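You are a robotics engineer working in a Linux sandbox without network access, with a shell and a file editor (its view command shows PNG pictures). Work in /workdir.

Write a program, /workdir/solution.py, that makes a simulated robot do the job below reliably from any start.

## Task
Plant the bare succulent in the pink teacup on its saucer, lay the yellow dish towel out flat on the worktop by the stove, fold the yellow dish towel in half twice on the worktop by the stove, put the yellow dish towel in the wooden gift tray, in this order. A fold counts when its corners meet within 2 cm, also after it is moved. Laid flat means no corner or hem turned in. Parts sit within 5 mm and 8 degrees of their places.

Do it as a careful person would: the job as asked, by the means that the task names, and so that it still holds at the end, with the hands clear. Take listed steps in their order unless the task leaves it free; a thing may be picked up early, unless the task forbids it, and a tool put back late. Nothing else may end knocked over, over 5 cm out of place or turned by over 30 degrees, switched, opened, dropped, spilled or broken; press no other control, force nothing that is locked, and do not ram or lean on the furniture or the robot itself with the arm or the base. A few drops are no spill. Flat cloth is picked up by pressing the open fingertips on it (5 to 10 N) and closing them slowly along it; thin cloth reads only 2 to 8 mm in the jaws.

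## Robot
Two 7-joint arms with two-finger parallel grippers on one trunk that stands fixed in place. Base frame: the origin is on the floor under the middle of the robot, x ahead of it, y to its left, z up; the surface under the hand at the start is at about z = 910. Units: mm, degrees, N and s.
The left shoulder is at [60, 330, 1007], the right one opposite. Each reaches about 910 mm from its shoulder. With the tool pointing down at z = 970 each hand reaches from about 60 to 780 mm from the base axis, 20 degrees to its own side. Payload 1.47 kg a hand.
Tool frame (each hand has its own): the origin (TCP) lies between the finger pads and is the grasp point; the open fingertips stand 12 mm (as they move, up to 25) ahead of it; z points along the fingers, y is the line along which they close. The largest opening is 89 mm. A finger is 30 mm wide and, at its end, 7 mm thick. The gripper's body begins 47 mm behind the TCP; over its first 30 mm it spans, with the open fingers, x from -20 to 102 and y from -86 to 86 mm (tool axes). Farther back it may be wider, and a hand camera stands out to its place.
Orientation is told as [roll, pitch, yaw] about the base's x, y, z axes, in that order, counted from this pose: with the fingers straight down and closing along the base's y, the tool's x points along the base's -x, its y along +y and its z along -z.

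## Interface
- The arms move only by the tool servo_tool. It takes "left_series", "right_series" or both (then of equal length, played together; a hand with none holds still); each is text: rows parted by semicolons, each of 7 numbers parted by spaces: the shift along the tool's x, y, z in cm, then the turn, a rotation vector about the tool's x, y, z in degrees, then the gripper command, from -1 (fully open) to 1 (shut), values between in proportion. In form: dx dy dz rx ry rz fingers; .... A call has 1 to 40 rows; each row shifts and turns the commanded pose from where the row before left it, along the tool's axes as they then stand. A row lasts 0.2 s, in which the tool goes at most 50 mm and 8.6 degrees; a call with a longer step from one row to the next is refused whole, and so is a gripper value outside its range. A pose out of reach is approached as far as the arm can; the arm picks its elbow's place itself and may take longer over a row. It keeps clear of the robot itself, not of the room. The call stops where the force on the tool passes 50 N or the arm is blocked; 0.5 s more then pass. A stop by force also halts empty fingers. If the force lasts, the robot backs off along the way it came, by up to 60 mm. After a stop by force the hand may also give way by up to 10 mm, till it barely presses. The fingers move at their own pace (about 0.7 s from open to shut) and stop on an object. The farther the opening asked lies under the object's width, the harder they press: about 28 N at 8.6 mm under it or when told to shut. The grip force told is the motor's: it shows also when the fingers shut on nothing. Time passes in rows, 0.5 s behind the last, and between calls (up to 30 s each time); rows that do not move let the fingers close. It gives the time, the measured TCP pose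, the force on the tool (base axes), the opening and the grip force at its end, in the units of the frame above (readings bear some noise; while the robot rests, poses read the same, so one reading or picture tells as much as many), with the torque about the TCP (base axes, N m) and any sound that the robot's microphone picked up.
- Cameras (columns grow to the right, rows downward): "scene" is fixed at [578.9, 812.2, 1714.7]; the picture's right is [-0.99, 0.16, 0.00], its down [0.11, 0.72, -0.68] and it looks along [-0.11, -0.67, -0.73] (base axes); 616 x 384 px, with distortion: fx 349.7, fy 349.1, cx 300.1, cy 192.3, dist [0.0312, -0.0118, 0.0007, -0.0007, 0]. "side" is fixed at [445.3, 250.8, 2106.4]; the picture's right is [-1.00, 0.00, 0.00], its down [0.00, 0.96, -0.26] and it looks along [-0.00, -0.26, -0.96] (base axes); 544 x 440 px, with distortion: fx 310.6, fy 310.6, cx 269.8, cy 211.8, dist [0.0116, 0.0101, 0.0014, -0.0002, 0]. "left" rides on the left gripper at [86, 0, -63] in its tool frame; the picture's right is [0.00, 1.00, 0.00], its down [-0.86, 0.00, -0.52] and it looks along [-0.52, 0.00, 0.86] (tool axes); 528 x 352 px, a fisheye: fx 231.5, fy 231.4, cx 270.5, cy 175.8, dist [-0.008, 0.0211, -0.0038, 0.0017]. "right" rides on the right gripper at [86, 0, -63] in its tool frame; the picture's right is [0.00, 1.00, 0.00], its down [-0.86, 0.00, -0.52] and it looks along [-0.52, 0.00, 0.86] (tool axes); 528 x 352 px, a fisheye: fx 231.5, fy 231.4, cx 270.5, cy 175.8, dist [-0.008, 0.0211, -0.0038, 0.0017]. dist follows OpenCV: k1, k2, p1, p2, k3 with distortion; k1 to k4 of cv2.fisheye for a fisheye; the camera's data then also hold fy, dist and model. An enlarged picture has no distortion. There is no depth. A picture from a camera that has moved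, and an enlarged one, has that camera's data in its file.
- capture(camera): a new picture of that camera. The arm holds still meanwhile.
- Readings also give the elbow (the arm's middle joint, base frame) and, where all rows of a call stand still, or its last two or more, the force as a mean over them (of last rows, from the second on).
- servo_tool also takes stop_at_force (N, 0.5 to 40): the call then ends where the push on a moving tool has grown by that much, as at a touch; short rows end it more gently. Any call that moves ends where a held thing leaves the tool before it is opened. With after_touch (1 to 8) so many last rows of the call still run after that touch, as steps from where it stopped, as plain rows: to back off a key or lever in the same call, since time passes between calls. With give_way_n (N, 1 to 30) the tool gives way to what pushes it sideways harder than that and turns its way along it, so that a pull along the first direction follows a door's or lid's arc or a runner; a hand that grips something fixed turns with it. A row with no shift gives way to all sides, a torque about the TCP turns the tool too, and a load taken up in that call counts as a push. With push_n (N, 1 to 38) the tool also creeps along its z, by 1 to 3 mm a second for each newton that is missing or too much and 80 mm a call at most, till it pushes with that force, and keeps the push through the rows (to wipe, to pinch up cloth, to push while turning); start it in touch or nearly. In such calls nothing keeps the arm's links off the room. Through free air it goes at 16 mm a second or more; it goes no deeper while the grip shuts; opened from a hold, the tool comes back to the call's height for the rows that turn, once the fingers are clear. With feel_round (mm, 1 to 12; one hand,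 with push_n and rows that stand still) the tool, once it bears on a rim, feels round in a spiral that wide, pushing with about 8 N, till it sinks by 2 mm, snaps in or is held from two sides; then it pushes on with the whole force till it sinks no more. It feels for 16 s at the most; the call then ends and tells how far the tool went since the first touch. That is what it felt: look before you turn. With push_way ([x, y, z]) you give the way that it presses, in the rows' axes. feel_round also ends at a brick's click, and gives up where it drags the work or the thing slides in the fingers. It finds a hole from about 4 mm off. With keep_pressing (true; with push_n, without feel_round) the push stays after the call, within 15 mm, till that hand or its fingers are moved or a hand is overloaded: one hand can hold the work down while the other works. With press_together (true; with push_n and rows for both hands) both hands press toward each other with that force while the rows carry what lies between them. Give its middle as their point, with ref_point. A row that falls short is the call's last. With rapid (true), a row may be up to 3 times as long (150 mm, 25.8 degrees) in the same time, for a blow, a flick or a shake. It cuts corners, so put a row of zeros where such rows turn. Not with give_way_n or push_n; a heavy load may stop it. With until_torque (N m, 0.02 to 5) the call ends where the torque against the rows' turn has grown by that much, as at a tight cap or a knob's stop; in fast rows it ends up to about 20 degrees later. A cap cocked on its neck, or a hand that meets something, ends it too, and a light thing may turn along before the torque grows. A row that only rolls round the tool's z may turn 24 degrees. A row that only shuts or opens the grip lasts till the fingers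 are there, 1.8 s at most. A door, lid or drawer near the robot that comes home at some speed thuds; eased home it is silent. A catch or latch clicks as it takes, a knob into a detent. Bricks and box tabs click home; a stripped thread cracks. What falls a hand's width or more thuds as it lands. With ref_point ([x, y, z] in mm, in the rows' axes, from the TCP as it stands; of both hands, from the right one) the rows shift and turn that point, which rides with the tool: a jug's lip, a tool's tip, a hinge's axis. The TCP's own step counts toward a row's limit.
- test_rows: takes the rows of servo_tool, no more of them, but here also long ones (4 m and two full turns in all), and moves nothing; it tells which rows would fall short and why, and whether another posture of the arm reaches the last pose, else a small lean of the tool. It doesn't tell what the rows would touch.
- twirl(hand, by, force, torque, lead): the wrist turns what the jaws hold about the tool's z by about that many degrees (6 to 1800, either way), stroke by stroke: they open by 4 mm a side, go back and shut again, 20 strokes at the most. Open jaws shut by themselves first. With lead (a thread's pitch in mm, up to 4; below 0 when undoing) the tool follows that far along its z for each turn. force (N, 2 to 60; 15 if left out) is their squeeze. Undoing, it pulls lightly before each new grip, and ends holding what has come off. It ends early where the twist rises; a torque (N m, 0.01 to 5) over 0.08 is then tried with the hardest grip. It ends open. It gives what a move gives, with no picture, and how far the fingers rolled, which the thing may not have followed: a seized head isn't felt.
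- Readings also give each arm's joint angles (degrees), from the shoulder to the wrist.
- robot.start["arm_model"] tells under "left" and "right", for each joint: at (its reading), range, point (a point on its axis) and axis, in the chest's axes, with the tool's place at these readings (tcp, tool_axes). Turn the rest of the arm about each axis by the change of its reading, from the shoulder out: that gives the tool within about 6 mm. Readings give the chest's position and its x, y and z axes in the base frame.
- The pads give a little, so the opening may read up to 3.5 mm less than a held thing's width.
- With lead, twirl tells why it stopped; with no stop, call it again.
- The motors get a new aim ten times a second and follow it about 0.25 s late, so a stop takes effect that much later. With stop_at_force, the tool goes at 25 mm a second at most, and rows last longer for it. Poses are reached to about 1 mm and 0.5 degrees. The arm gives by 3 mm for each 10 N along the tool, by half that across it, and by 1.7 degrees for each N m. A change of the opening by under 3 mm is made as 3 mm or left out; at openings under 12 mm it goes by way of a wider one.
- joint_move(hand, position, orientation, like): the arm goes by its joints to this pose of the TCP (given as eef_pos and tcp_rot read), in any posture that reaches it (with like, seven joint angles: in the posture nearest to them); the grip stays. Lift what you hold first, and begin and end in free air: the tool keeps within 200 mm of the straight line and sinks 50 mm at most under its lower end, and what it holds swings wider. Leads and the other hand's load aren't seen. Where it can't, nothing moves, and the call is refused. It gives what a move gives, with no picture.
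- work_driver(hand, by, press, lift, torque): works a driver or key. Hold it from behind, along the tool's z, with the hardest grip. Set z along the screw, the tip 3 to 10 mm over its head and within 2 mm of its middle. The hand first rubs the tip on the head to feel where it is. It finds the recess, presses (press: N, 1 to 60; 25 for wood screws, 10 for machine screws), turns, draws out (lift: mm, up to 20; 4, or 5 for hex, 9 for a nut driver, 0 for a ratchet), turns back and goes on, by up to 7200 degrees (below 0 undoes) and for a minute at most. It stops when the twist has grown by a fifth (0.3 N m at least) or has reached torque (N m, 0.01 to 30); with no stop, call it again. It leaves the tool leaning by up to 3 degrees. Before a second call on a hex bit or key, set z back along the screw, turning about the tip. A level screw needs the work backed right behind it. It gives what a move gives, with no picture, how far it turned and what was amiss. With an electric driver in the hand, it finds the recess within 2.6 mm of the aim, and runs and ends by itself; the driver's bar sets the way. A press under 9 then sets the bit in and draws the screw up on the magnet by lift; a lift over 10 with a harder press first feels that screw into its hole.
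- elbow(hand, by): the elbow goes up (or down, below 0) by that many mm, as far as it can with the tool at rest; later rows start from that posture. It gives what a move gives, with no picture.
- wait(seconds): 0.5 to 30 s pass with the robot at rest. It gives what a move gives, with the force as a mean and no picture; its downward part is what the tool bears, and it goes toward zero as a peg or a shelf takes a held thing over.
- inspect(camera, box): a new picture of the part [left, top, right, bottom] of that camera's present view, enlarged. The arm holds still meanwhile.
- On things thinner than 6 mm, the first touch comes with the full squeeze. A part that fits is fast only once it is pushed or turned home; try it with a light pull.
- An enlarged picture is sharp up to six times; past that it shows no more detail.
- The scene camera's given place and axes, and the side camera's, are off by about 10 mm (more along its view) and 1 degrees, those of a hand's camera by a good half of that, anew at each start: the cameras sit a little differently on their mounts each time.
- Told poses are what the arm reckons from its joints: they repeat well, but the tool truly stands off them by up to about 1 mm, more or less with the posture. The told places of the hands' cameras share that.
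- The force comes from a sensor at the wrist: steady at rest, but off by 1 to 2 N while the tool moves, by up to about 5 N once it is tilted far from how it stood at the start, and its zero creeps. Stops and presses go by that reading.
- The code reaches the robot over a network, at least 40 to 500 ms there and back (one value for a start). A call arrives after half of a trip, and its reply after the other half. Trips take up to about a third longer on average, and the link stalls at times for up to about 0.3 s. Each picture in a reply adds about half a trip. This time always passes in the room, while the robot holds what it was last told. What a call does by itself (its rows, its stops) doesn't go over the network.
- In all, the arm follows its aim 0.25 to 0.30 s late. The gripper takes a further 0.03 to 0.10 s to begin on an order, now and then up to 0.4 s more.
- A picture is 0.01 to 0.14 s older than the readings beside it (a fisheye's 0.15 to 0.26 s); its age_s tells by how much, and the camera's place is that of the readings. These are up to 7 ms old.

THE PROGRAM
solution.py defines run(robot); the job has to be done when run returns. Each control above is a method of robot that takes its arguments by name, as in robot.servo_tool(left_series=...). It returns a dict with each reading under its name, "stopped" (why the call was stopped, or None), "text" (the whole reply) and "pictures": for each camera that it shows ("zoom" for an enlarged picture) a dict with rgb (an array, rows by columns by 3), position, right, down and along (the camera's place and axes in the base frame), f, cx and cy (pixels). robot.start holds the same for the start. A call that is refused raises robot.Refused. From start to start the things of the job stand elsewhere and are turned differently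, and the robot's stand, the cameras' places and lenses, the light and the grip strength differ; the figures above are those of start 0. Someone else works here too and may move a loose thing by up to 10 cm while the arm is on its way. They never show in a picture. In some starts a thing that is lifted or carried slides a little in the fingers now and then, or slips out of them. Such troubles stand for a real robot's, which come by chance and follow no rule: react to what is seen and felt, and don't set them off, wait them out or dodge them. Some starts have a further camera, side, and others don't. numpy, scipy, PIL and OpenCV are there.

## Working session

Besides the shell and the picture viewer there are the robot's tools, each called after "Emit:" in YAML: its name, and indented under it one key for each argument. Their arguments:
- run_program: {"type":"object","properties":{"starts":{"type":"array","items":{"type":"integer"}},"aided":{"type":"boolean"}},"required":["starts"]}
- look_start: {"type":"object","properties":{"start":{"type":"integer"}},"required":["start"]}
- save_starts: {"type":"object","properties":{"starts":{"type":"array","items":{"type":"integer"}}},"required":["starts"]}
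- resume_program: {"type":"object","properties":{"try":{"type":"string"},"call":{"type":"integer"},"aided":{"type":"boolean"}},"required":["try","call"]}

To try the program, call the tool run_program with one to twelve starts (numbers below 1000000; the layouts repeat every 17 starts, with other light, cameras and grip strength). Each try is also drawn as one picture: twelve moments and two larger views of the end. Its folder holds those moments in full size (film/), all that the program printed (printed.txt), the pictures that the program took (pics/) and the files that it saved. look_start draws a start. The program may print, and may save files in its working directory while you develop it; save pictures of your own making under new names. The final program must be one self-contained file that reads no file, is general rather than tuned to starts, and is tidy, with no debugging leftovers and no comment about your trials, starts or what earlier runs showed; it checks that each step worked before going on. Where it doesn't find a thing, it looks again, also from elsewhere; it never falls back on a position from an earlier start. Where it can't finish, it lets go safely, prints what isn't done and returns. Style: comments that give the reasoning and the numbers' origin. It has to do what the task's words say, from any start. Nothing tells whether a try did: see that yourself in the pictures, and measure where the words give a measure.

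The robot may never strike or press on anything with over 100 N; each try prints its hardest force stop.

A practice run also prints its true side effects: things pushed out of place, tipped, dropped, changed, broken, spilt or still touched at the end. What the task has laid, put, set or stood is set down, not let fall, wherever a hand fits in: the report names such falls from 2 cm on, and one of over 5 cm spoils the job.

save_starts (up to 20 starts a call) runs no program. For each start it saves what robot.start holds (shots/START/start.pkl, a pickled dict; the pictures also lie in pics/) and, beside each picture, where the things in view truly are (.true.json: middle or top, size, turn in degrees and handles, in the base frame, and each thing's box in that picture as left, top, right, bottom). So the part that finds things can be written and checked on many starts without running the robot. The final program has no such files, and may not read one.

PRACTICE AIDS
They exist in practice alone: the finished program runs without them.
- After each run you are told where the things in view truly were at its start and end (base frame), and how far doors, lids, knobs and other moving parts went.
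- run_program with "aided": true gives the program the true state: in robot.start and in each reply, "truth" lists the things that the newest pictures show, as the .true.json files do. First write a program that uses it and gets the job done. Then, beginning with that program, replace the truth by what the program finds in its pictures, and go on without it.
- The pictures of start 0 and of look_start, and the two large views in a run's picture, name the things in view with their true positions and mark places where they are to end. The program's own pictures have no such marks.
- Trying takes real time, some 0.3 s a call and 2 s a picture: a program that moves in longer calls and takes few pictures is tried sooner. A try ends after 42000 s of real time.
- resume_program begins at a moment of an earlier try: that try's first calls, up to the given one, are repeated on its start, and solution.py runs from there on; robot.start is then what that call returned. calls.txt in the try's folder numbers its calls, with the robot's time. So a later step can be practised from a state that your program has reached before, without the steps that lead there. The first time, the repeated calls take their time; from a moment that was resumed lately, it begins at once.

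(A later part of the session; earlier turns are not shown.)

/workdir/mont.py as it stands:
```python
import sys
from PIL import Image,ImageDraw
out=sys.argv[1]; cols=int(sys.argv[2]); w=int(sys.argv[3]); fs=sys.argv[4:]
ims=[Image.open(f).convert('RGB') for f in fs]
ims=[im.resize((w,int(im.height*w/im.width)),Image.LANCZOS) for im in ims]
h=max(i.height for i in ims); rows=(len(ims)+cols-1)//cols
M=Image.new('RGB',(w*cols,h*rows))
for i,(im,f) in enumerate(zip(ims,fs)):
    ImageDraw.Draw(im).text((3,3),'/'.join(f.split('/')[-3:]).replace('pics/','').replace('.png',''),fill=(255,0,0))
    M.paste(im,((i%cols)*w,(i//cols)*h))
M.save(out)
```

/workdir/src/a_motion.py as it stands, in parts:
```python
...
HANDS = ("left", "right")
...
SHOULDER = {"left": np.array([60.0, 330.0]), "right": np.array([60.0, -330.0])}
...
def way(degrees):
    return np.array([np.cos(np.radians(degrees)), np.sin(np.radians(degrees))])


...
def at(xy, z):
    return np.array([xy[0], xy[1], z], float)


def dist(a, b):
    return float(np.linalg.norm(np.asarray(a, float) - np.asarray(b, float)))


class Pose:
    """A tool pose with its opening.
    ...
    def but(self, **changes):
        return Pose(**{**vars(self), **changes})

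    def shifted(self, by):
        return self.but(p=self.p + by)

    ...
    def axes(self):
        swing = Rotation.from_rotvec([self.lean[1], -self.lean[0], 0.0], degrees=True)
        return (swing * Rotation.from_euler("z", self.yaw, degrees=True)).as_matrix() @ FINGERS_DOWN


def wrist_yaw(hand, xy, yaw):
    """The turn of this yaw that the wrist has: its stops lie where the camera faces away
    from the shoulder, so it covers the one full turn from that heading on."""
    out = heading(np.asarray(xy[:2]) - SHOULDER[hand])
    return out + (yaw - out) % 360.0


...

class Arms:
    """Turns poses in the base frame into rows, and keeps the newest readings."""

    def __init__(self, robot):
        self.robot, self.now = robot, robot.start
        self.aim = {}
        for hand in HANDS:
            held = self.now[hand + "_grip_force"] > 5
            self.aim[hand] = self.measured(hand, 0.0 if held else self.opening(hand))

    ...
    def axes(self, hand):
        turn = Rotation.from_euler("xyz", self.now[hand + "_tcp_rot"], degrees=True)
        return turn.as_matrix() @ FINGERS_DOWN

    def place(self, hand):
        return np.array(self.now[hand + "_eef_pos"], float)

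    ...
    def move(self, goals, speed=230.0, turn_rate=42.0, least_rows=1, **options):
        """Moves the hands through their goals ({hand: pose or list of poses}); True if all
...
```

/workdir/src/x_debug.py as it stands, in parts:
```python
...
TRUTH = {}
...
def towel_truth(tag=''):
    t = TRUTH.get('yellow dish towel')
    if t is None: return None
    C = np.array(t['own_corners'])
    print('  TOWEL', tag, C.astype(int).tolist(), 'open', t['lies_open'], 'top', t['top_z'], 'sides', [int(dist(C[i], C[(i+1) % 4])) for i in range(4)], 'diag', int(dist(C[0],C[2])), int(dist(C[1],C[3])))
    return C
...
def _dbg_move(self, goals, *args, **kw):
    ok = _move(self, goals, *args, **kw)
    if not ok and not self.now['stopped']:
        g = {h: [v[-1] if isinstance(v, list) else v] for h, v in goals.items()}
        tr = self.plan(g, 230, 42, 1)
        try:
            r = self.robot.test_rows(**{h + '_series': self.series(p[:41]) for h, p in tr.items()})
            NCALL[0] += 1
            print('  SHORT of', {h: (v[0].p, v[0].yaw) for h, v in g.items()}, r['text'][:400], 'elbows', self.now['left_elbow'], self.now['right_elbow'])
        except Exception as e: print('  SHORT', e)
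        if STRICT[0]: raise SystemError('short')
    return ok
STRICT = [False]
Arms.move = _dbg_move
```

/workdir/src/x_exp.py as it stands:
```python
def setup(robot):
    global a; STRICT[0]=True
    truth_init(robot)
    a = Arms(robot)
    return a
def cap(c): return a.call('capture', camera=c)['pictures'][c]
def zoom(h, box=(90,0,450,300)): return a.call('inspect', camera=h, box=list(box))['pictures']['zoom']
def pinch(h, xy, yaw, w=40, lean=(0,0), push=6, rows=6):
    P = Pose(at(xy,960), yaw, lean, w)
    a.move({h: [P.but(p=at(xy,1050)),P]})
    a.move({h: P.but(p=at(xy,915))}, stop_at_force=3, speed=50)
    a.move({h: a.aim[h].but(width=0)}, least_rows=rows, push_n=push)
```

View /workdir/v/m.png

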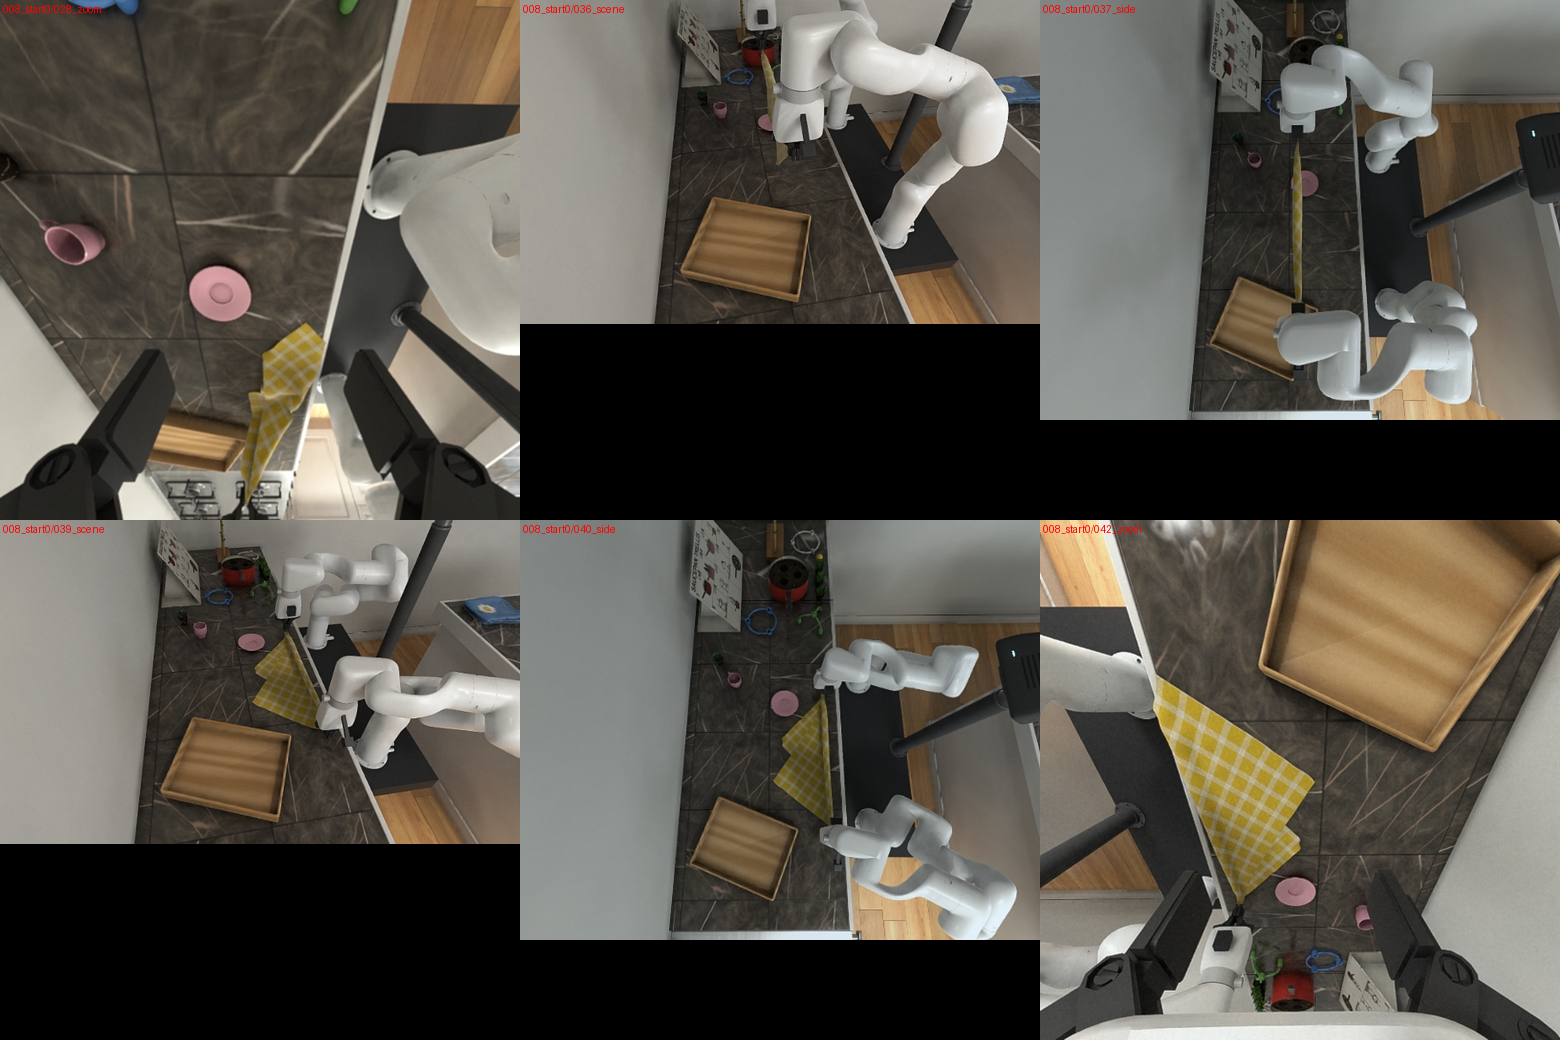

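```bash
cd /workdir; cat > room.py <<'E'
import json,glob,numpy as np
def load(s):
    T={}
    for f in glob.glob(f'shots/{s}/pics/*.true.json'):
        for t in json.load(open(f))['things']: T[t['name']]=t
    return T
def rect(c,yaw,a,b,n=30):
    u=np.array([np.cos(np.radians(yaw)),np.sin(np.radians(yaw))]);v=np.array([-u[1],u[0]])
    t=np.linspace(-1,1,n)[:,None]
    return np.vstack([c+u*a*t+v*b,c+u*a*t-v*b,c+v*b*t+u*a,c+v*b*t-u*a])
if __name__=='__main__':
  for s in range(17):
    T=load(s); tr=T['tray']; P=rect(np.array(tr['top'][:2]),tr['yaw'],125,160)
    sc=np.array(T['small pink saucer']['centre'][:2])
    out=[]
    for angs in ([0],range(-30,31,5),range(60,121,5)):
        best=(-999,)
        for ang in angs:
            u=np.array([np.cos(np.radians(ang)),np.sin(np.radians(ang))]);v=np.array([-u[1],u[0]])
            for x in range(360,620,10):
                ext=abs(u[0])*240+abs(v[0])*160
                if x-ext<210 or x+ext>790: continue
                for y in range(-200,300,5):
                    c=np.array([x,y])
                    def sd(Q):
                        d=np.abs(np.c_[(Q-c)@u,(Q-c)@v])-[240,160]
                        return (np.linalg.norm(np.maximum(d,0),axis=1)+np.minimum(d.max(1),0)).min()
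                    m=min(sd(P),sd(sc[None])-57)
                    if m>best[0]+.1: best=(round(m),x,y,ang)
        out.append(best)
    print(s,out,'saucer',sc,'tray',tr['top'][:2],tr['yaw'])
E
python3 room.py
```

```text
0 [(-3, 550, 60, 0), (28, 500, 80, -20), (-28, 600, -5, 95)] saucer [ 423. -155.] tray [572.0, 393.0] -112.0
1 [(68, 450, -165, 0), (74, 490, -155, -5), (-6, 430, -150, 85)] saucer [ 522. -450.] tray [636.0, 195.0] -94.0
2 [(90, 450, 100, 0), (100, 510, 100, -5), (20, 400, 110, 85)] saucer [ 418. -210.] tray [492.0, 491.0] -96.0
3 [(90, 450, 0, 0), (90, 510, 10, -5), (32, 410, -10, 80)] saucer [ 609. -307.] tray [496.0, 391.0] -96.0
4 [(151, 450, 15, 0), (157, 510, 20, 5), (77, 510, 20, 95)] saucer [ 536. -353.] tray [535.0, 471.0] -83.0
5 [(67, 550, 90, 0), (79, 480, 105, -10), (0, 430, 115, 80)] saucer [ 478. -195.] tray [524.0, 473.0] -102.0
6 [(11, 450, -50, 0), (14, 490, -30, -10), (-15, 470, -55, 60)] saucer [ 573. -280.] tray [552.0, 305.0] -117.0
7 [(80, 450, -15, 0), (86, 520, -10, -5), (7, 410, 0, 85)] saucer [ 514. -314.] tray [516.0, 366.0] -96.0
8 [(-34, 450, 45, 0), (-29, 470, 60, -5), (-36, 380, -200, 90)] saucer [ 561. -138.] tray [564.0, 311.0] -96.0
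9 [(24, 450, -15, 0), (31, 500, -10, 5), (-47, 590, -10, 90)] saucer [ 497. -260.] tray [499.0, 310.0] -84.0
10 [(70, 550, -60, 0), (76, 490, -70, -10), (40, 590, -100, 100)] saucer [ 373. -348.] tray [618.0, 326.0] -78.0
11 [(5, 450, 155, 0), (24, 500, 180, -20), (-35, 380, 195, 90)] saucer [480. -69.] tray [567.0, 504.0] -117.0
12 [(120, 450, 20, 0), (120, 450, 20, 0), (44, 380, 25, 90)] saucer [ 567. -317.] tray [577.0, 433.0] -92.0
13 [(81, 450, -10, 0), (81, 520, -15, -5), (2, 590, -30, 80)] saucer [ 445. -308.] tray [602.0, 372.0] -85.0
14 [(101, 450, 20, 0), (101, 450, 20, 0), (23, 400, 10, 95)] saucer [ 530. -300.] tray [566.0, 410.0] -92.0
15 [(72, 450, 105, 0), (78, 490, 110, -5), (-2, 550, 105, 85)] saucer [ 486. -186.] tray [616.0, 467.0] -94.0
16 [(71, 450, 155, 0), (74, 470, 155, -5), (-5, 590, 135, 80)] saucer [ 427. -133.] tray [542.0, 518.0] -92.0
```

```bash
cd /workdir; cat > src/e7.py <<'E'
def run(robot):
    setup(robot)
    h='right'
    T=lambda n: np.array(TRUTH[n]['centre'])
    def st():
        cap('side'); print('   ',[(n[-6:],TRUTH[n]['centre'],TRUTH[n]['yaw'],TRUTH[n]['tilt']) for n in ('small pink saucer','pink teacup','bare succulent')])
    a.move({'left': a.aim['left'].but(p=[300,300,1250])})
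    s=T('bare succulent')
    print(vars(a.aim[h]))
    a.move({h: Pose(s+[0,130,130],270,[0,-30])})
    a.move({h: Pose(s+[0,110,60],270,[0,-40])}); zoom(h,(200,100,340,260))
    c=T('small pink saucer')
    a.move({h: [Pose(at(c,1060),270,width=0), Pose(at(c,955),270,width=0)]})
    a.move({h: Pose(at(c,925),270,width=0)}, stop_at_force=3, speed=30)
    a.move({h: a.aim[h].shifted([20,-110,0])}, push_n=4, speed=80); st()
    a.move({h: a.aim[h].shifted([0,0,120])})
    c=T('pink teacup'); yaw=wrist_yaw(h,c,TRUTH['pink teacup']['yaw'])
    P=Pose(at(c,1050),yaw,width=80)
    a.move({h:[P,P.but(p=at(c,948))]}); zoom(h)
    a.move({h:a.aim[h].but(width=45)},least_rows=5)
    a.move({h:a.aim[h].shifted([0,0,70])}); st()
    c=T('small pink saucer')
    a.move({h:[a.aim[h].but(p=at(c,1020)),a.aim[h].but(p=at(c,965))]})
    a.move({h:a.aim[h].but(p=at(c,945))},stop_at_force=3, speed=20)
    a.move({h:a.aim[h].but(width=80)},least_rows=3)
    a.move({h:a.aim[h].shifted([0,0,100])}); st()
    P=Pose(at(s,1050),270,width=70)
    a.move({h:[P,P.but(p=at(s,978))]}); zoom(h)
    for w in (55,52,49,46,43,40):
        a.move({h:a.aim[h].but(width=w)},least_rows=2)
        if a.now[h+'_grip_force']>5: break
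    zoom(h)
    a.move({h:a.aim[h].shifted([0,0,90])}); st()
    c=T('pink teacup'); c=T('small pink saucer')
    a.move({h:[a.aim[h].but(p=at(c,1068)),a.aim[h].but(p=at(c,1020))]}); zoom(h)
    a.move({h:a.aim[h].but(p=at(c,975))},stop_at_force=2, speed=20); st()
    a.move({h:a.aim[h].but(width=70)},least_rows=3)
    a.move({h:a.aim[h].shifted([0,0,100])}); st()
    a.move({h: Pose(c+[0,110,110],270,[0,-40])}); zoom(h,(180,80,360,280))
    # tray
    h='left'; t=np.array(TRUTH['tray']['top'])
    a.move({h:[Pose(at(t,1100),0,width=0),Pose(at(t,960),0,width=0)]})
    a.move({h: Pose(at(t,925),0,width=0)}, stop_at_force=3, speed=30)
    a.move({h: a.aim[h].shifted([0,70,0])}, push_n=10, speed=60)
    a.move({h: a.aim[h].shifted([0,0,120])}); cap('side')
E
cat src/a_motion.py src/x_debug.py src/x_exp.py src/e7.py > solution.py
```

```text
(no output)
```

Emit:
run_program:
  starts: [8]
  aided: true

```text
start 8: the program crashed; ended at 17 s after 11 calls; force stops 0; side effects: none; picture: runs/009_start8/film.png
truly, at the start (base frame, mm): small pink saucer middle [561.0, -138.0, 919.0], turned -61.0 degrees; pink teacup middle [727.0, -345.0, 936.0], turned -78.0 degrees; bare succulent middle [475.0, -354.0, 945.0], turned -77.0 degrees; yellow dish towel middle [707.0, 34.0, 934.0], its own corners [[575.0, 76.0, 917.0], [676.0, 116.0, 926.0], [815.0, -34.0, 911.0], [635.0, 67.0, 951.0]], 22% lying open; worktop by the stove top [510.0, 0.0, 910.0], turned -90.0 degrees; tray top [564.0, 311.0, 917.0], turned -96.0 degrees
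truly, at the end (base frame, mm): small pink saucer middle [581.0, -247.0, 919.0], turned -61.0 degrees; pink teacup middle [727.0, -345.0, 936.0], turned -78.0 degrees; bare succulent middle [475.0, -354.0, 945.0], turned -77.0 degrees; yellow dish towel middle [707.0, 34.0, 934.0], its own corners [[575.0, 76.0, 917.0], [676.0, 116.0, 926.0], [815.0, -34.0, 911.0], [635.0, 67.0, 951.0]], 22% lying open; worktop by the stove top [510.0, 0.0, 910.0], turned -90.0 degrees; tray top [564.0, 311.0, 917.0], turned -96.0 degrees; blue trellis hoop middle [526.0, -550.0, 918.0], turned -90.0 degrees; trellis leaflet middle [716.0, -710.0, 1043.0], turned -90.0 degrees; wooden gift tray middle [564.0, 311.0, 930.0], turned -96.0 degrees
#1 t1.7 rt2  l:[ 299.8  300.8 1249.3] y0 l[ 0. -0.] F[-0.2 -0.6  0.1] w88.9 g0 j7 -163 el1280  
{'p': array([ 359.6, -154.6, 1239.6]), 'yaw': 360.0, 'lean': array([0., 0.]), 'width': 88.9}
#2 t5.4 rt4  r:[ 474.9 -224.6 1074.7] y270 l[ -0. -30.] F[-0.2 -0.1  0.5] w88.9 g0 j7 -59 el1300  
#3 t6.8 rt2  r:[ 475.4 -243.6 1005. ] y270 l[  0. -40.] F[-0.4 -0.2  0.8] w88.9 g0 j7 -52 el1297  
#5 t9.4 rt3  r:[ 561.4 -138.   956.3] y270 l[0. 0.] F[0.  0.  0.4] w0.0 g22 j7 -73 el1280  
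#6 t11.2 rt3  r:[ 561.3 -138.3  939. ] y270 l[0. 0.] F[-0.4  0.   0.8] w0.0 g22 j7 -74 el1278 stopped in row 5 (right hand): the force on the tool changed by as much as was asked; the  
#7 t13.3 rt4  r:[ 581.9 -247.3  939. ] y270 l[0. 0.] F[-0.4  1.2  3.3] w0.0 g22 j7 -86 el1280  
    [('saucer', [581.0, -247.0, 919.0], -61.0, 0), ('teacup', [727.0, -345.0, 936.0], -78.0, 0), ('culent', [475.0, -354.0, 945.0], -77.0, 0)]
#9 t14.9 rt2  r:[ 580.9 -247.3 1055.6] y270 l[-0. -0.] F[ 0.3  0.2 -0.4] w0.0 g23 j7 -84 el1286  
#10 t16.9 rt2  r:[ 717.  -339.6 1050.7] y281 l[ 0. -0.] F[0.  0.1 0.2] w80.1 g0 j7 -106 el1136  
  SHORT of {'right': (array([ 727., -345.,  948.]), 282.0)} every row is in reach elbows [-40.1, 395.0, 1280.0] [327.8, -333.1, 1136.2]
Traceback (most recent call last):
  File "solution.py", line 239, in run
    a.move({h:[P,P.but(p=at(c,948))]}); zoom(h)
    ~~~~~~^^^^^^^^^^^^^^^^^^^^^^^^^^^^
  File "solution.py", line 205, in _dbg_move
    if STRICT[0]: raise SystemError('short')
                  ^^^^^^^^^^^^^^^^^^^^^^^^^^
SystemError: short
```

```bash
cd /workdir; python3 - <<'E'
from room import *
for s in range(17):
    T=load(s)
    for n in ('trellis leaflet','cane rack'):
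        if n in T: print(s,T[n])
    off=T['worktop by the stove']['top'][1]
    print(s,off,[(np.array(T[n]['centre'][:2])-[0,off]).tolist() for n in ('bare succulent','pink teacup','small pink saucer')])
E
python3 mont.py v/m.png 2 600 runs/009_start8/pics/*zoom.png shots/4/pics/000_scene.png
```

```text
0 0.0 [[704.0, -349.0], [636.0, -259.0], [423.0, -155.0]]
1 -200.0 [[730.0, -416.0], [690.0, -253.0], [522.0, -250.0]]
2 100.0 [[731.0, -365.0], [634.0, -130.0], [418.0, -310.0]]
3 0.0 [[657.0, -434.0], [682.0, -174.0], [609.0, -307.0]]
4 0.0 [[684.0, -448.0], [663.0, -267.0], [536.0, -353.0]]
5 0.0 [[443.0, -350.0], [673.0, -338.0], [478.0, -195.0]]
6 -100.0 [[765.0, -319.0], [706.0, -135.0], [573.0, -180.0]]
7 0.0 [[644.0, -418.0], [670.0, -246.0], [514.0, -314.0]]
8 0.0 [[475.0, -354.0], [727.0, -345.0], [561.0, -138.0]]
9 -50.0 [[692.0, -449.0], [699.0, -199.0], [497.0, -210.0]]
10 -50.0 [[549.0, -362.0], [644.0, -184.0], [373.0, -298.0]]
11 {'name': 'trellis leaflet', 'centre': [716.0, -610.0, 1043.0], 'size': [420.0, 193.0, 265.0], 'yaw': -90.0, 'tilt': 0, 'foot_top_z': [910.0, 1175.0], 'box': [3, 196, 123, 327]}
11 {'name': 'cane rack', 'centre': [462.0, -870.0, 930.0], 'size': [200.0, 80.0, 40.0], 'yaw': -90.0, 'tilt': 0, 'foot_top_z': [910.0, 950.0]}
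11 100.0 [[625.0, -357.0], [714.0, -218.0], [480.0, -169.0]]
12 0.0 [[705.0, -343.0], [581.0, -180.0], [567.0, -317.0]]
13 -100.0 [[714.0, -308.0], [651.0, -132.0], [445.0, -208.0]]
14 0.0 [[694.0, -392.0], [710.0, -205.0], [530.0, -300.0]]
15 0.0 [[704.0, -326.0], [701.0, -228.0], [486.0, -186.0]]
16 50.0 [[637.0, -327.0], [688.0, -220.0], [427.0, -183.0]]
```

View /workdir/v/m.png

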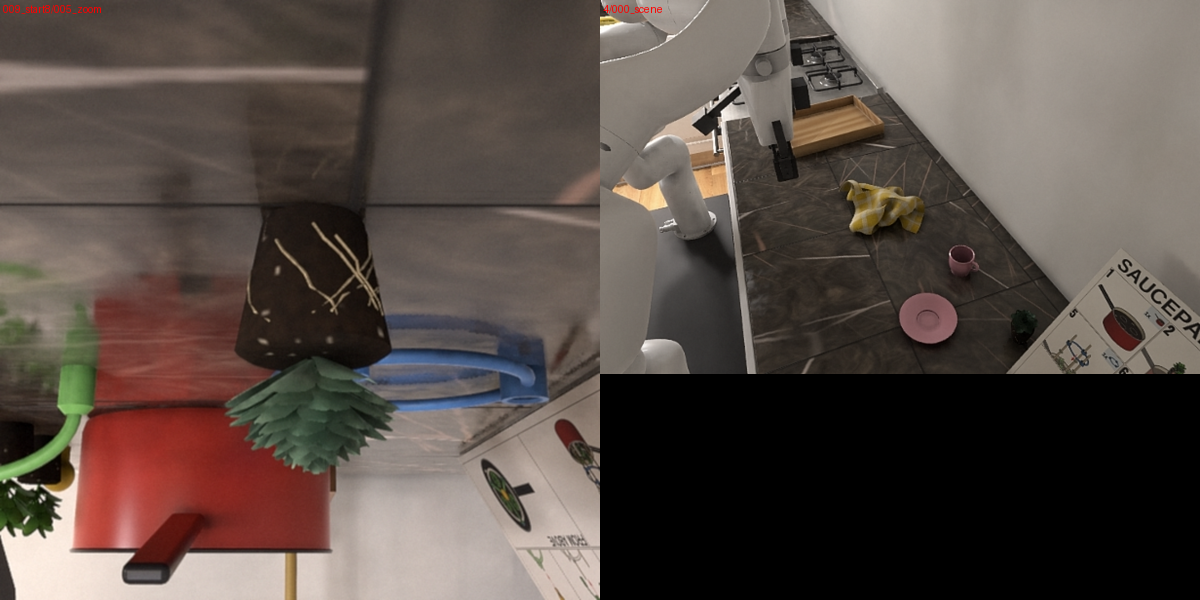

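```bash
cd /workdir; python3 - <<'E'
s=open('src/a_motion.py').read()
s=s.replace('''class Arms:
''','''def stretch(hand, pose):
    """How far the wrist's bend would lie from the shoulder. By the arm's model the bend is
    247 mm behind the TCP and 76 mm beside the tool's axis, and the straight arm spans 649 mm."""
    z = pose.axes[:, 2]
    back = pose.p - 247 * z - at(SHOULDER[hand], 1007)
    return float(np.hypot(back @ z, np.linalg.norm(np.cross(back, z)) - 76))


def in_reach(hand, pose, toward=None):
    """The pose with the least lean that brings it well within reach. The lean is along the
    tool's x unless a heading is given, so that both fingertips stay level."""
    for degrees in range(0, 81, 2):
        for side in (way(pose.yaw), -way(pose.yaw)) if toward is None else (way(toward),):
            leaned = pose.but(lean=pose.lean + degrees * side)
            if stretch(hand, leaned) < 628:
                return leaned
    return pose


class Arms:
''')
open('src/a_motion.py','w').write(s)
s=open('src/e7.py').read()
s=s.replace("P=Pose(at(c,1050),yaw,width=80)","yaw=wrist_yaw(h,c,TRUTH['pink teacup']['yaw']+35); P=in_reach(h,Pose(at(c,1050),yaw,width=80))")
s=s.replace("""    a.move({h: Pose(s+[0,130,130],270,[0,-30])})
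    a.move({h: Pose(s+[0,110,60],270,[0,-40])}); zoom(h,(200,100,340,260))
""","")
open('src/e7.py','w').write(s)
E
cat src/a_motion.py src/x_debug.py src/x_exp.py src/e7.py > solution.py
```

```text
(no output)
```

Emit:
run_program:
  starts: [8]
  aided: true

```text
start 8: the program ran to its end; ended at 57 s after 40 calls; force stops 0; side effects: none; picture: runs/010_start8/film.png
truly, at the start (base frame, mm): small pink saucer middle [561.0, -138.0, 919.0], turned -61.0 degrees; pink teacup middle [727.0, -345.0, 936.0], turned -78.0 degrees; bare succulent middle [475.0, -354.0, 945.0], turned -77.0 degrees; yellow dish towel middle [707.0, 34.0, 934.0], its own corners [[575.0, 76.0, 917.0], [676.0, 116.0, 926.0], [815.0, -34.0, 911.0], [635.0, 67.0, 951.0]], 22% lying open; worktop by the stove top [510.0, 0.0, 910.0], turned -90.0 degrees; tray top [564.0, 311.0, 917.0], turned -96.0 degrees
truly, at the end (base frame, mm): small pink saucer middle [581.0, -247.0, 919.0], turned -61.0 degrees; pink teacup middle [581.0, -253.0, 942.0], turned -78.0 degrees; bare succulent middle [582.0, -248.0, 964.0], turned -78.0 degrees; yellow dish towel middle [707.0, 34.0, 934.0], its own corners [[575.0, 76.0, 917.0], [676.0, 116.0, 926.0], [815.0, -34.0, 911.0], [635.0, 67.0, 951.0]], 22% lying open; worktop by the stove top [510.0, 0.0, 910.0], turned -90.0 degrees; tray top [564.0, 360.0, 917.0], turned -96.0 degrees; wooden gift tray middle [564.0, 360.0, 930.0], turned -96.0 degrees; blue trellis hoop middle [526.0, -550.0, 918.0], turned -90.0 degrees
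e  
#14 t22.8 rt3  r:[ 581.9 -246.7  957.3] y317 l[ 7. -7.] F[0.2 0.  0.3] w79.6 g0 j7 -123 el1290  
#15 t24.1 rt2  r:[ 581.5 -246.2 1056.8] y317 l[ 7. -7.] F[-0.1  0.   0. ] w79.6 g0 j7 -124 el1295  
    [('saucer', [581.0, -247.0, 919.0], -61.0, 0), ('teacup', [581.0, -253.0, 942.0], -78.0, 7), ('culent', [475.0, -354.0, 945.0], -77.0, 0)]
#17 t27.0 rt3  r:[ 475.1 -354.4  979.3] y270 l[ 0. -0.] F[-0.1  0.   0.2] w71.3 g0 j7 -87 el1303  
#19 t28.9 rt2  r:[ 475.1 -354.1  978.7] y270 l[ 0. -0.] F[0.1 0.1 0.2] w55.2 g0 j7 -87 el1303  
#20 t30.0 rt2  r:[ 475.1 -354.1  978.7] y270 l[ 0. -0.] F[0.1 0.1 0.2] w52.4 g0 j7 -87 el1303  
#21 t31.1 rt1  r:[ 475.1 -354.1  978.7] y270 l[ 0. -0.] F[0.  0.1 0.1] w49.3 g0 j7 -87 el1303  
#22 t32.3 rt2  r:[ 475.1 -354.1  978.7] y270 l[ 0. -0.] F[0.1 0.1 0.1] w46.4 g0 j7 -87 el1303  
#23 t33.6 rt2  r:[ 475.2 -354.1  978.8] y270 l[ 0. -0.] F[0.1 0.1 0.2] w46.4 g17 j7 -87 el1303  
#25 t35.0 rt2  r:[ 475.4 -354.2 1068. ] y270 l[ 0. -0.] F[ 0.4  0.2 -0.3] w46.4 g17 j7 -86 el1302  
    [('saucer', [581.0, -247.0, 919.0], -61.0, 0), ('teacup', [581.0, -253.0, 942.0], -78.0, 7), ('culent', [476.0, -354.0, 1035.0], -77.0, 0)]
#27 t37.3 rt5  r:[ 580.9 -247.  1020.1] y270 l[ 0. -0.] F[ 0.1  0.2 -0.1] w46.4 g17 j7 -84 el1286  
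#29 t40.0 rt5  r:[ 581.6 -246.9  998.7] y270 l[ 0. -0.] F[0.  0.1 0.1] w46.4 g17 j7 -85 el1285 stopped in row 8 (right hand): the force on the tool changed by as much as was asked; the  
    [('saucer', [581.0, -247.0, 919.0], -61.0, 0), ('teacup', [581.0, -253.0, 942.0], -78.0, 7), ('culent', [582.0, -247.0, 965.0], -77.0, 0)]
#31 t41.8 rt3  r:[ 581.4 -247.   998.6] y270 l[ 0. -0.] F[0.1 0.3 0.3] w69.5 g0 j7 -85 el1285  
#32 t43.2 rt2  r:[ 580.9 -247.4 1098.1] y270 l[ 0. -0.] F[-0.1  0.   0. ] w69.5 g0 j7 -84 el1285  
    [('saucer', [581.0, -247.0, 919.0], -61.0, 0), ('teacup', [581.0, -253.0, 942.0], -78.0, 7), ('culent', [582.0, -248.0, 964.0], -78.0, 7)]
#34 t46.0 rt3  r:[ 581.4 -138.  1031.2] y270 l[ -0. -40.] F[0.  0.1 0.8] w88.9 g0 j7 -63 el1217  
#36 t50.9 rt6  l:[563.7 311.4 960.4] y-0 l[0. 0.] F[ 0.3 -0.2  0.1] w0.0 g23 j7 -142 el1191  
#37 t52.7 rt3  l:[564.1 310.9 941.4] y-0 l[0. 0.] F[ 0.1 -0.2  0.2] w0.0 g22 j7 -142 el1186 stopped in row 5 (left hand): the force on the tool changed by as much as was asked; the c 
#38 t54.7 rt4  l:[564.3 377.9 941.4] y0 l[ 0. -0.] F[-0.9 -4.4 10.3] w0.0 g21 j7 -149 el1181  
#39 t56.2 rt2  l:[ 563.6  380.7 1056.2] y0 l[0. 0.] F[0.7 0.2 0. ] w0.0 g23 j7 -153 el1213
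```

```bash
cd /workdir; sed -n 7,16p runs/010_start8/printed.txt; python3 mont.py v/m.png 3 500 runs/010_start8/pics/*zoom.png
```

```text
#6 t10.7 rt4  r:[ 580.7 -248.1 1055.8] y270 l[-0.  0.] F[-0.1  0.  -0.3] w0.0 g22 j7 -85 el1286  
#7 t13.4 rt6  r:[ 728.4 -343.8  949.2] y317 l[ 7. -7.] F[-0.1  0.1  0.9] w80.1 g0 j7 -143 el1210  
#9 t16.2 rt7  r:[ 728.  -344.   948.7] y317 l[ 7. -7.] F[0.  0.  0.7] w53.2 g27 j7 -143 el1210  
#10 t17.3 rt3  r:[ 727.1 -344.  1017.9] y317 l[ 7. -7.] F[ 0.3  0.  -1.2] w53.2 g26 j7 -143 el1212  
    [('saucer', [581.0, -247.0, 919.0], -61.0, 0), ('teacup', [724.0, -348.0, 1006.0], -79.0, 0), ('culent', [475.0, -354.0, 945.0], -77.0, 0)]
#12 t19.5 rt4  r:[ 582.1 -247.4  965.7] y317 l[ 7. -7.] F[ 0.   0.  -0.2] w53.2 g27 j7 -123 el1291  
#13 t21.1 rt3  r:[ 582.3 -246.5  957.5] y317 l[ 7. -7.] F[0.1 0.1 0.5] w53.2 g26 j7 -123 el1290 stopped in row 5 (right hand): the force on the tool changed by as much as was asked; the  
#14 t22.8 rt3  r:[ 581.9 -246.7  957.3] y317 l[ 7. -7.] F[0.2 0.  0.3] w79.6 g0 j7 -123 el1290  
#15 t24.1 rt2  r:[ 581.5 -246.2 1056.8] y317 l[ 7. -7.] F[-0.1  0.   0. ] w79.6 g0 j7 -124 el1295  
    [('saucer', [581.0, -247.0, 919.0], -61.0, 0), ('teacup', [581.0, -253.0, 942.0], -78.0, 7), ('culent', [475.0, -354.0, 945.0], -77.0, 0)]
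```

View /workdir/v/m.png

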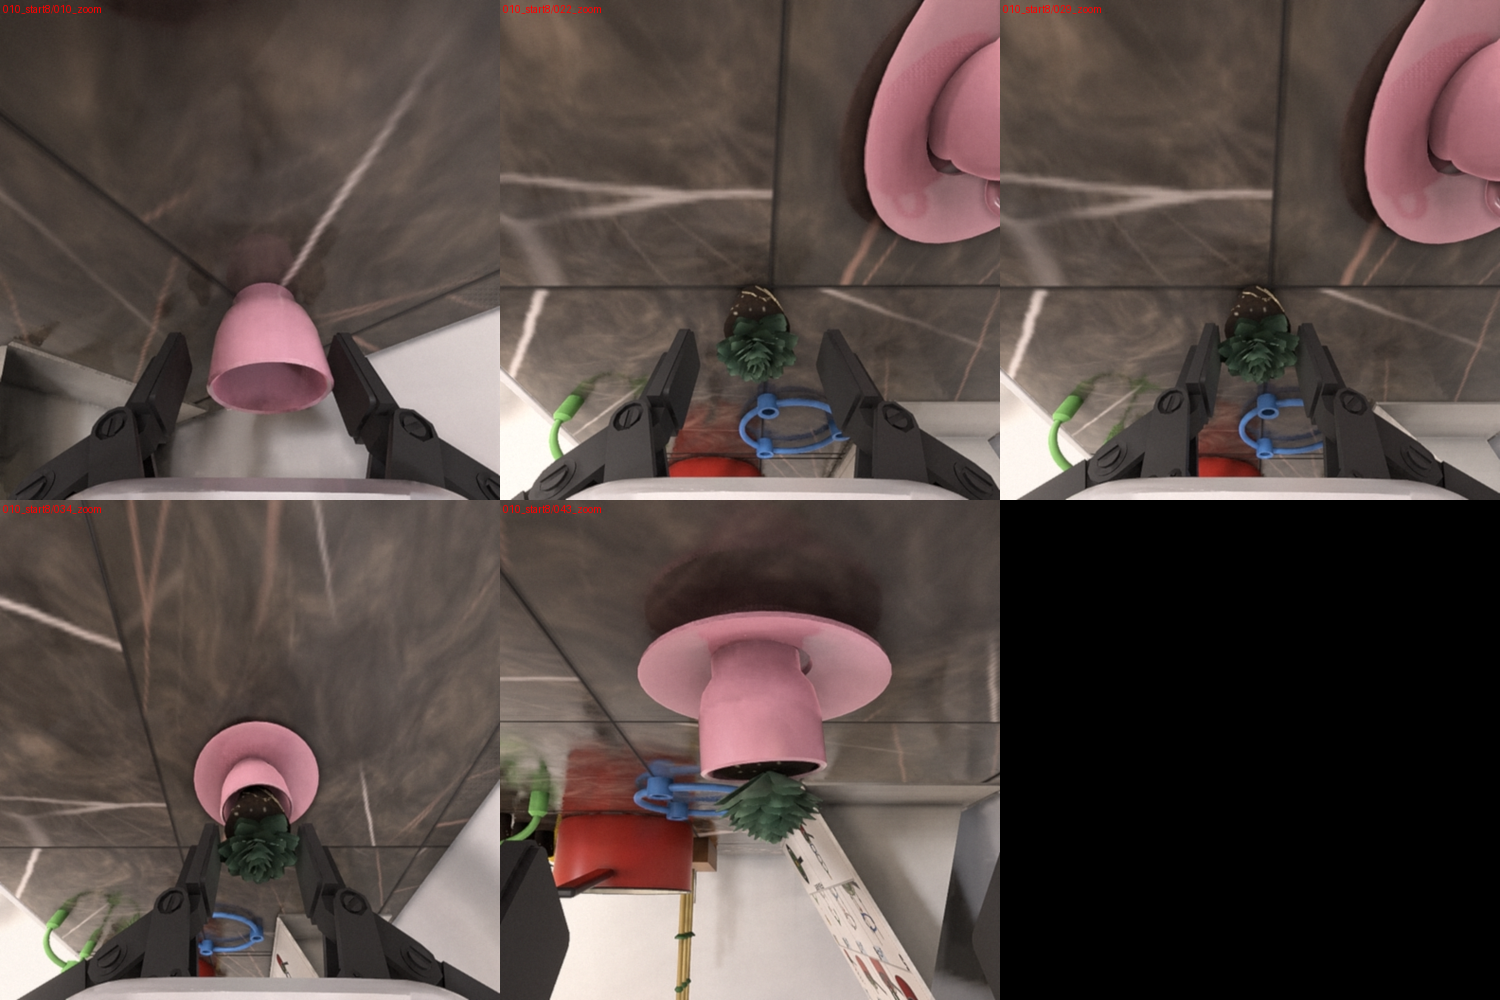

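```bash
cd /workdir; cat >> src/x_exp.py <<'E'
def edge_pair(mid, ang, half, z, lean=0, yl=270, yr=90, w=0):
    u = way(ang); v = way(ang+90)
    return {'left': Pose(at(np.array(mid)+v*half, z), yl+ang, lean*u, w), 'right': Pose(at(np.array(mid)-v*half, z), yr+ang, lean*u, w)}
def chain(*pairs): return {h: [p[h] for p in pairs] for h in HANDS}
def topview(h='left', c=(450,30)):
    a.move({h: Pose([c[0]-60, c[1]+(90 if h=='left' else -90), 1290], 270 if h=='left' else 90, [15,0])})
    return zoom(h)
E
cat > src/e8.py <<'E'
def run(robot):
    setup(robot)
    cap('side'); C = towel_truth()
    pinch('left', C[3][:2]+18*way(178), 180)
    a.move(chain(edge_pair([350,-50],-30,125,1100,0,240,120), edge_pair([400,40],0,135,1440,50,250,110)))
    a.move(edge_pair([400,40],0,175,1440,50,250,110), stop_at_force=2)
    half = dist(a.place('left'),a.place('right'))/2-1
    cap('scene'); cap('side'); towel_truth()
    a.move(chain(edge_pair([160,70],-8,half,1420,10,250,110), edge_pair([160,70],-8,half,1310,0,250,110)))
    cap('scene'); towel_truth()
    a.move(chain(edge_pair([330,70],-10,half,1180,0,250,110), edge_pair([560,45],-12,half,1020,5,250,110), edge_pair([690,22],-12,half,942,12,250,110)), speed=180)
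    cap('side'); towel_truth()
    a.move({h:a.aim[h].but(width=50) for h in HANDS}, least_rows=3)
    a.move({h:[a.aim[h].shifted([0,0,80]), Pose([350,200 if h=='left' else -350,1250], 270 if h=='left' else 90)] for h in HANDS})
    topview('left',(470,70)); cap('side'); towel_truth()
E
cat src/a_motion.py src/x_debug.py src/x_exp.py src/e8.py > solution.py; tail -1 runs/008_start0/calls.txt
```

```text
31 74.2 s inspect
```

Emit:
resume_program:
  try: "008_start0"
  call: 31
  aided: true

```text
start 0: the program crashed; ended at 99 s after 10 calls; force stops 0; side effects: gift towel is still touched; picture: runs/011_start0/film.png
truly, at the start (base frame, mm): small pink saucer middle [423.0, -155.0, 919.0], turned -49.0 degrees; pink teacup middle [636.0, -259.0, 936.0], turned -49.0 degrees; bare succulent middle [704.0, -349.0, 945.0], turned -71.0 degrees; yellow dish towel middle [620.0, 68.0, 939.0], its own corners [[582.0, 206.0, 922.0], [647.0, 153.0, 911.0], [676.0, -35.0, 911.0], [571.0, 126.0, 948.0]], 17% lying open; worktop by the stove top [510.0, 0.0, 910.0], turned -90.0 degrees; tray top [572.0, 393.0, 917.0], turned -112.0 degrees; green trellis dome middle [308.0, -550.0, 948.0], turned -90.0 degrees; sweet pea seedling middle [257.0, -670.0, 951.0], turned -90.0 degrees; old red saucepan middle [402.0, -675.0, 962.0], turned -90.0 degrees; sweet pea seedling middle [257.0, -742.0, 951.0], turned -90.0 degrees; beaded cane middle [462.0, -895.0, 1060.0], turned -90.0 degrees; sweet pea seedling middle [257.0, -814.0, 951.0], turned -90.0 degrees; blue trellis hoop middle [526.0, -550.0, 918.0], turned -90.0 degrees; beaded cane middle [462.0, -945.0, 1060.0], turned -90.0 degrees; yellow ball finial middle [252.0, -882.0,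 929.0], turned -90.0 degrees; beaded cane middle [462.0, -995.0, 1060.0], turned -90.0 degrees
truly, at the end (base frame, mm): small pink saucer middle [423.0, -155.0, 919.0], turned -49.0 degrees; pink teacup middle [636.0, -259.0, 936.0], turned -49.0 degrees; bare succulent middle [704.0, -349.0, 945.0], turned -71.0 degrees; yellow dish towel middle [242.0, -75.0, 1147.0], its own corners [[178.0, -90.0, 894.0], [286.0, -137.0, 998.0], [230.0, -130.0, 1415.0], [237.0, -117.0, 1130.0]], 9% lying open; worktop by the stove top [510.0, 0.0, 910.0], turned -90.0 degrees; tray top [572.0, 393.0, 917.0], turned -112.0 degrees
  TOWEL  [[209, 334, 914], [468, 157, 914], [261, -223, 943], [426, 3, 911]] open 0.6 top 944.0 sides [313, 433, 281, 395] diag 560 159
#2 t77.8 rt16  l:[409.6   2.5 961.1] y180 l[-0. -0.] F[0.  0.1 0.5] w40.4 g0 j7 42 el1298  
#3 t79.9 rt10  l:[408.7   3.2 936. ] y180 l[-0.  0.] F[-0.2  0.1  1.2] w40.4 g1 j7 43 el1296 stopped in row 4 (left hand): the force on the tool changed by as much as was asked; the c 
#4 t83.2 rt18  l:[409.1   3.  936.3] y180 l[ 0. -0.] F[-1.4  0.3  5.4] w1.2 g25 j7 43 el1297  
#5 t85.4 rt14  l:[ 407.9   98.  1213.8] y224 l[17.  0.] F[-0.3  0.1  0. ] w0.0 g17 j7 86 el1302 r:[ 326.4 -136.6 1218. ] y97 l[17. -0.] F[-0.5  0.  -0.4] w2.3 g25 j7 83 el1214 stopped in row 8 (left hand): the held thing left the tool; the commanded pose is now the  
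#6 t96.3 rt57  l:[ 399.9  215.2 1439.6] y250 l[50.  0.] F[ 0.1 -0.1  0. ] w0.0 g17 j7 102 el1287 r:[ 399.8 -135.2 1439.8] y110 l[50. -0.] F[-0.3 -0.2 -0.6] w2.3 g25 j7 74 el1255  
  TOWEL  [[385, -32, 911], [386, -150, 1015], [415, -151, 1435], [372, -136, 1152]] open 0.09 top 1435.0 sides [157, 421, 286, 262] diag 538 138
#9 t98.5 rt10  l:[ 220.7  238.  1423.5] y243 l[17. -1.] F[ 0.1 -0.1  0.1] w0.0 g17 j7 95 el1302 r:[ 219.8 -113.  1426.7] y105 l[23. -1.] F[ 0.1 -0.2 -0.2] w2.3 g25 j7 101 el1292  
  SHORT of {'left': (array([ 184.2,  242.5, 1310. ]), 242.0), 'right': (array([ 135.8, -102.5, 1310. ]), 102.0)} every row is in reach elbows [26.0, 352.9, 1301.9] [62.1, -245.1, 1292.0]
Traceback (most recent call last):
  File "solution.py", line 255, in run
    a.move(chain(edge_pair([160,70],-8,half,1420,10,250,110), edge_pair([160,70],-8,half,1310,0,250,110)))
    ~~~~~~^^^^^^^^^^^^^^^^^^^^^^^^^^^^^^^^^^^^^^^^^^^^^^^^^^^^^^^^^^^^^^^^^^^^^^^^^^^^^^^^^^^^^^^^^^^^^^^^
  File "solution.py", line 224, in _dbg_move
    if STRICT[0]: raise SystemError('short')
                  ^^^^^^^^^^^^^^^^^^^^^^^^^^
SystemError: short
```

```bash
cd /workdir; python3 - <<'E'
s=open('src/e8.py').read()
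s=s.replace("18*way(178), 180)","27*way(178), 180, w=36); zoom('left',(190,120,350,280))")
s=s.replace("edge_pair([160,70],-8,half,1420,10,250,110), edge_pair([160,70],-8,half,1310,0,250,110)","edge_pair([175,70],-8,half,1410,35,250,110), edge_pair([160,70],-8,half,1310,10,250,110)")
open('src/e8.py','w').write(s)
s=open('src/x_debug.py').read()
s=s.replace("    return ok\n","    if not ok and STRICT[0] and 'left the tool' in (self.now['stopped'] or ''): raise SystemError('slip')\n    return ok\n")
open('src/x_debug.py','w').write(s)
E
cat src/a_motion.py src/x_debug.py src/x_exp.py src/e8.py > solution.py
```

```text
(no output)
```

Emit:
resume_program:
  try: "008_start0"
  call: 31
  aided: true

```text
start 0: the program crashed; ended at 86 s after 6 calls; force stops 0; side effects: gift towel is still touched; picture: runs/012_start0/film.png
truly, at the start (base frame, mm): small pink saucer middle [423.0, -155.0, 919.0], turned -49.0 degrees; pink teacup middle [636.0, -259.0, 936.0], turned -49.0 degrees; bare succulent middle [704.0, -349.0, 945.0], turned -71.0 degrees; yellow dish towel middle [620.0, 68.0, 939.0], its own corners [[582.0, 206.0, 922.0], [647.0, 153.0, 911.0], [676.0, -35.0, 911.0], [571.0, 126.0, 948.0]], 17% lying open; worktop by the stove top [510.0, 0.0, 910.0], turned -90.0 degrees; tray top [572.0, 393.0, 917.0], turned -112.0 degrees; green trellis dome middle [308.0, -550.0, 948.0], turned -90.0 degrees; sweet pea seedling middle [257.0, -670.0, 951.0], turned -90.0 degrees; old red saucepan middle [402.0, -675.0, 962.0], turned -90.0 degrees; sweet pea seedling middle [257.0, -742.0, 951.0], turned -90.0 degrees; beaded cane middle [462.0, -895.0, 1060.0], turned -90.0 degrees; sweet pea seedling middle [257.0, -814.0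, 951.0], turned -90.0 degrees; blue trellis hoop middle [526.0, -550.0, 918.0], turned -90.0 degrees; beaded cane middle [462.0, -945.0, 1060.0], turned -90.0 degrees; yellow ball finial middle [252.0, -882.0, 929.0], turned -90.0 degrees; beaded cane middle [462.0, -995.0, 1060.0], turned -90.0 degrees
truly, at the end (base frame, mm): small pink saucer middle [423.0, -155.0, 919.0], turned -49.0 degrees; pink teacup middle [636.0, -259.0, 936.0], turned -49.0 degrees; bare succulent middle [704.0, -349.0, 945.0], turned -71.0 degrees; yellow dish towel middle [375.0, -58.0, 1084.0], its own corners [[381.0, -53.0, 911.0], [414.0, -156.0, 936.0], [385.0, -126.0, 1347.0], [392.0, -152.0, 1071.0]], 11% lying open; worktop by the stove top [510.0, 0.0, 910.0], turned -90.0 degrees; tray top [572.0, 393.0, 917.0], turned -112.0 degrees
  TOWEL  [[209, 334, 914], [468, 157, 914], [261, -223, 943], [426, 3, 911]] open 0.6 top 944.0 sides [313, 433, 281, 395] diag 560 159
#2 t77.8 rt16  l:[400.3   2.7 960.8] y180 l[0. 0.] F[ 0.  -0.1  0.3] w35.6 g0 j7 44 el1299  
#3 t79.9 rt10  l:[400.    3.1 936.5] y180 l[0. 0.] F[0. 0. 1.] w35.6 g1 j7 44 el1298 stopped in row 4 (left hand): the force on the tool changed by as much as was asked; the c 
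#4 t82.5 rt15  l:[400.2   2.6 936.2] y180 l[ 0. -0.] F[-1.3  0.4  6.5] w1.2 g28 j7 44 el1298  
#6 t86.1 rt21  l:[ 403.5  146.9 1353.7] y240 l[37. -0.] F[-0.3  0.   0.2] w0.0 g19 j7 100 el1295 r:[ 371.6 -109.3 1356.6] y105 l[38. -0.] F[-0.2 -0.1 -0.3] w2.3 g25 j7 80 el1240 stopped in row 13 (left hand): the held thing left the tool; the commanded pose is now the 
Traceback (most recent call last):
  File "solution.py", line 252, in run
    a.move(chain(edge_pair([350,-50],-30,125,1100,0,240,120), edge_pair([400,40],0,135,1440,50,250,110)))
    ~~~~~~^^^^^^^^^^^^^^^^^^^^^^^^^^^^^^^^^^^^^^^^^^^^^^^^^^^^^^^^^^^^^^^^^^^^^^^^^^^^^^^^^^^^^^^^^^^^^^^
  File "solution.py", line 225, in _dbg_move
    if not ok and STRICT[0] and 'left the tool' in (self.now['stopped'] or ''): raise SystemError('slip')
                                                                                ^^^^^^^^^^^^^^^^^^^^^^^^^
SystemError: slip
```

```bash
cd /workdir; python3 mont.py v/m.png 3 500 runs/012_start0/pics/*zoom.png runs/012_start0/film/10* runs/012_start0/film/11*
```

```text
(no output)
```

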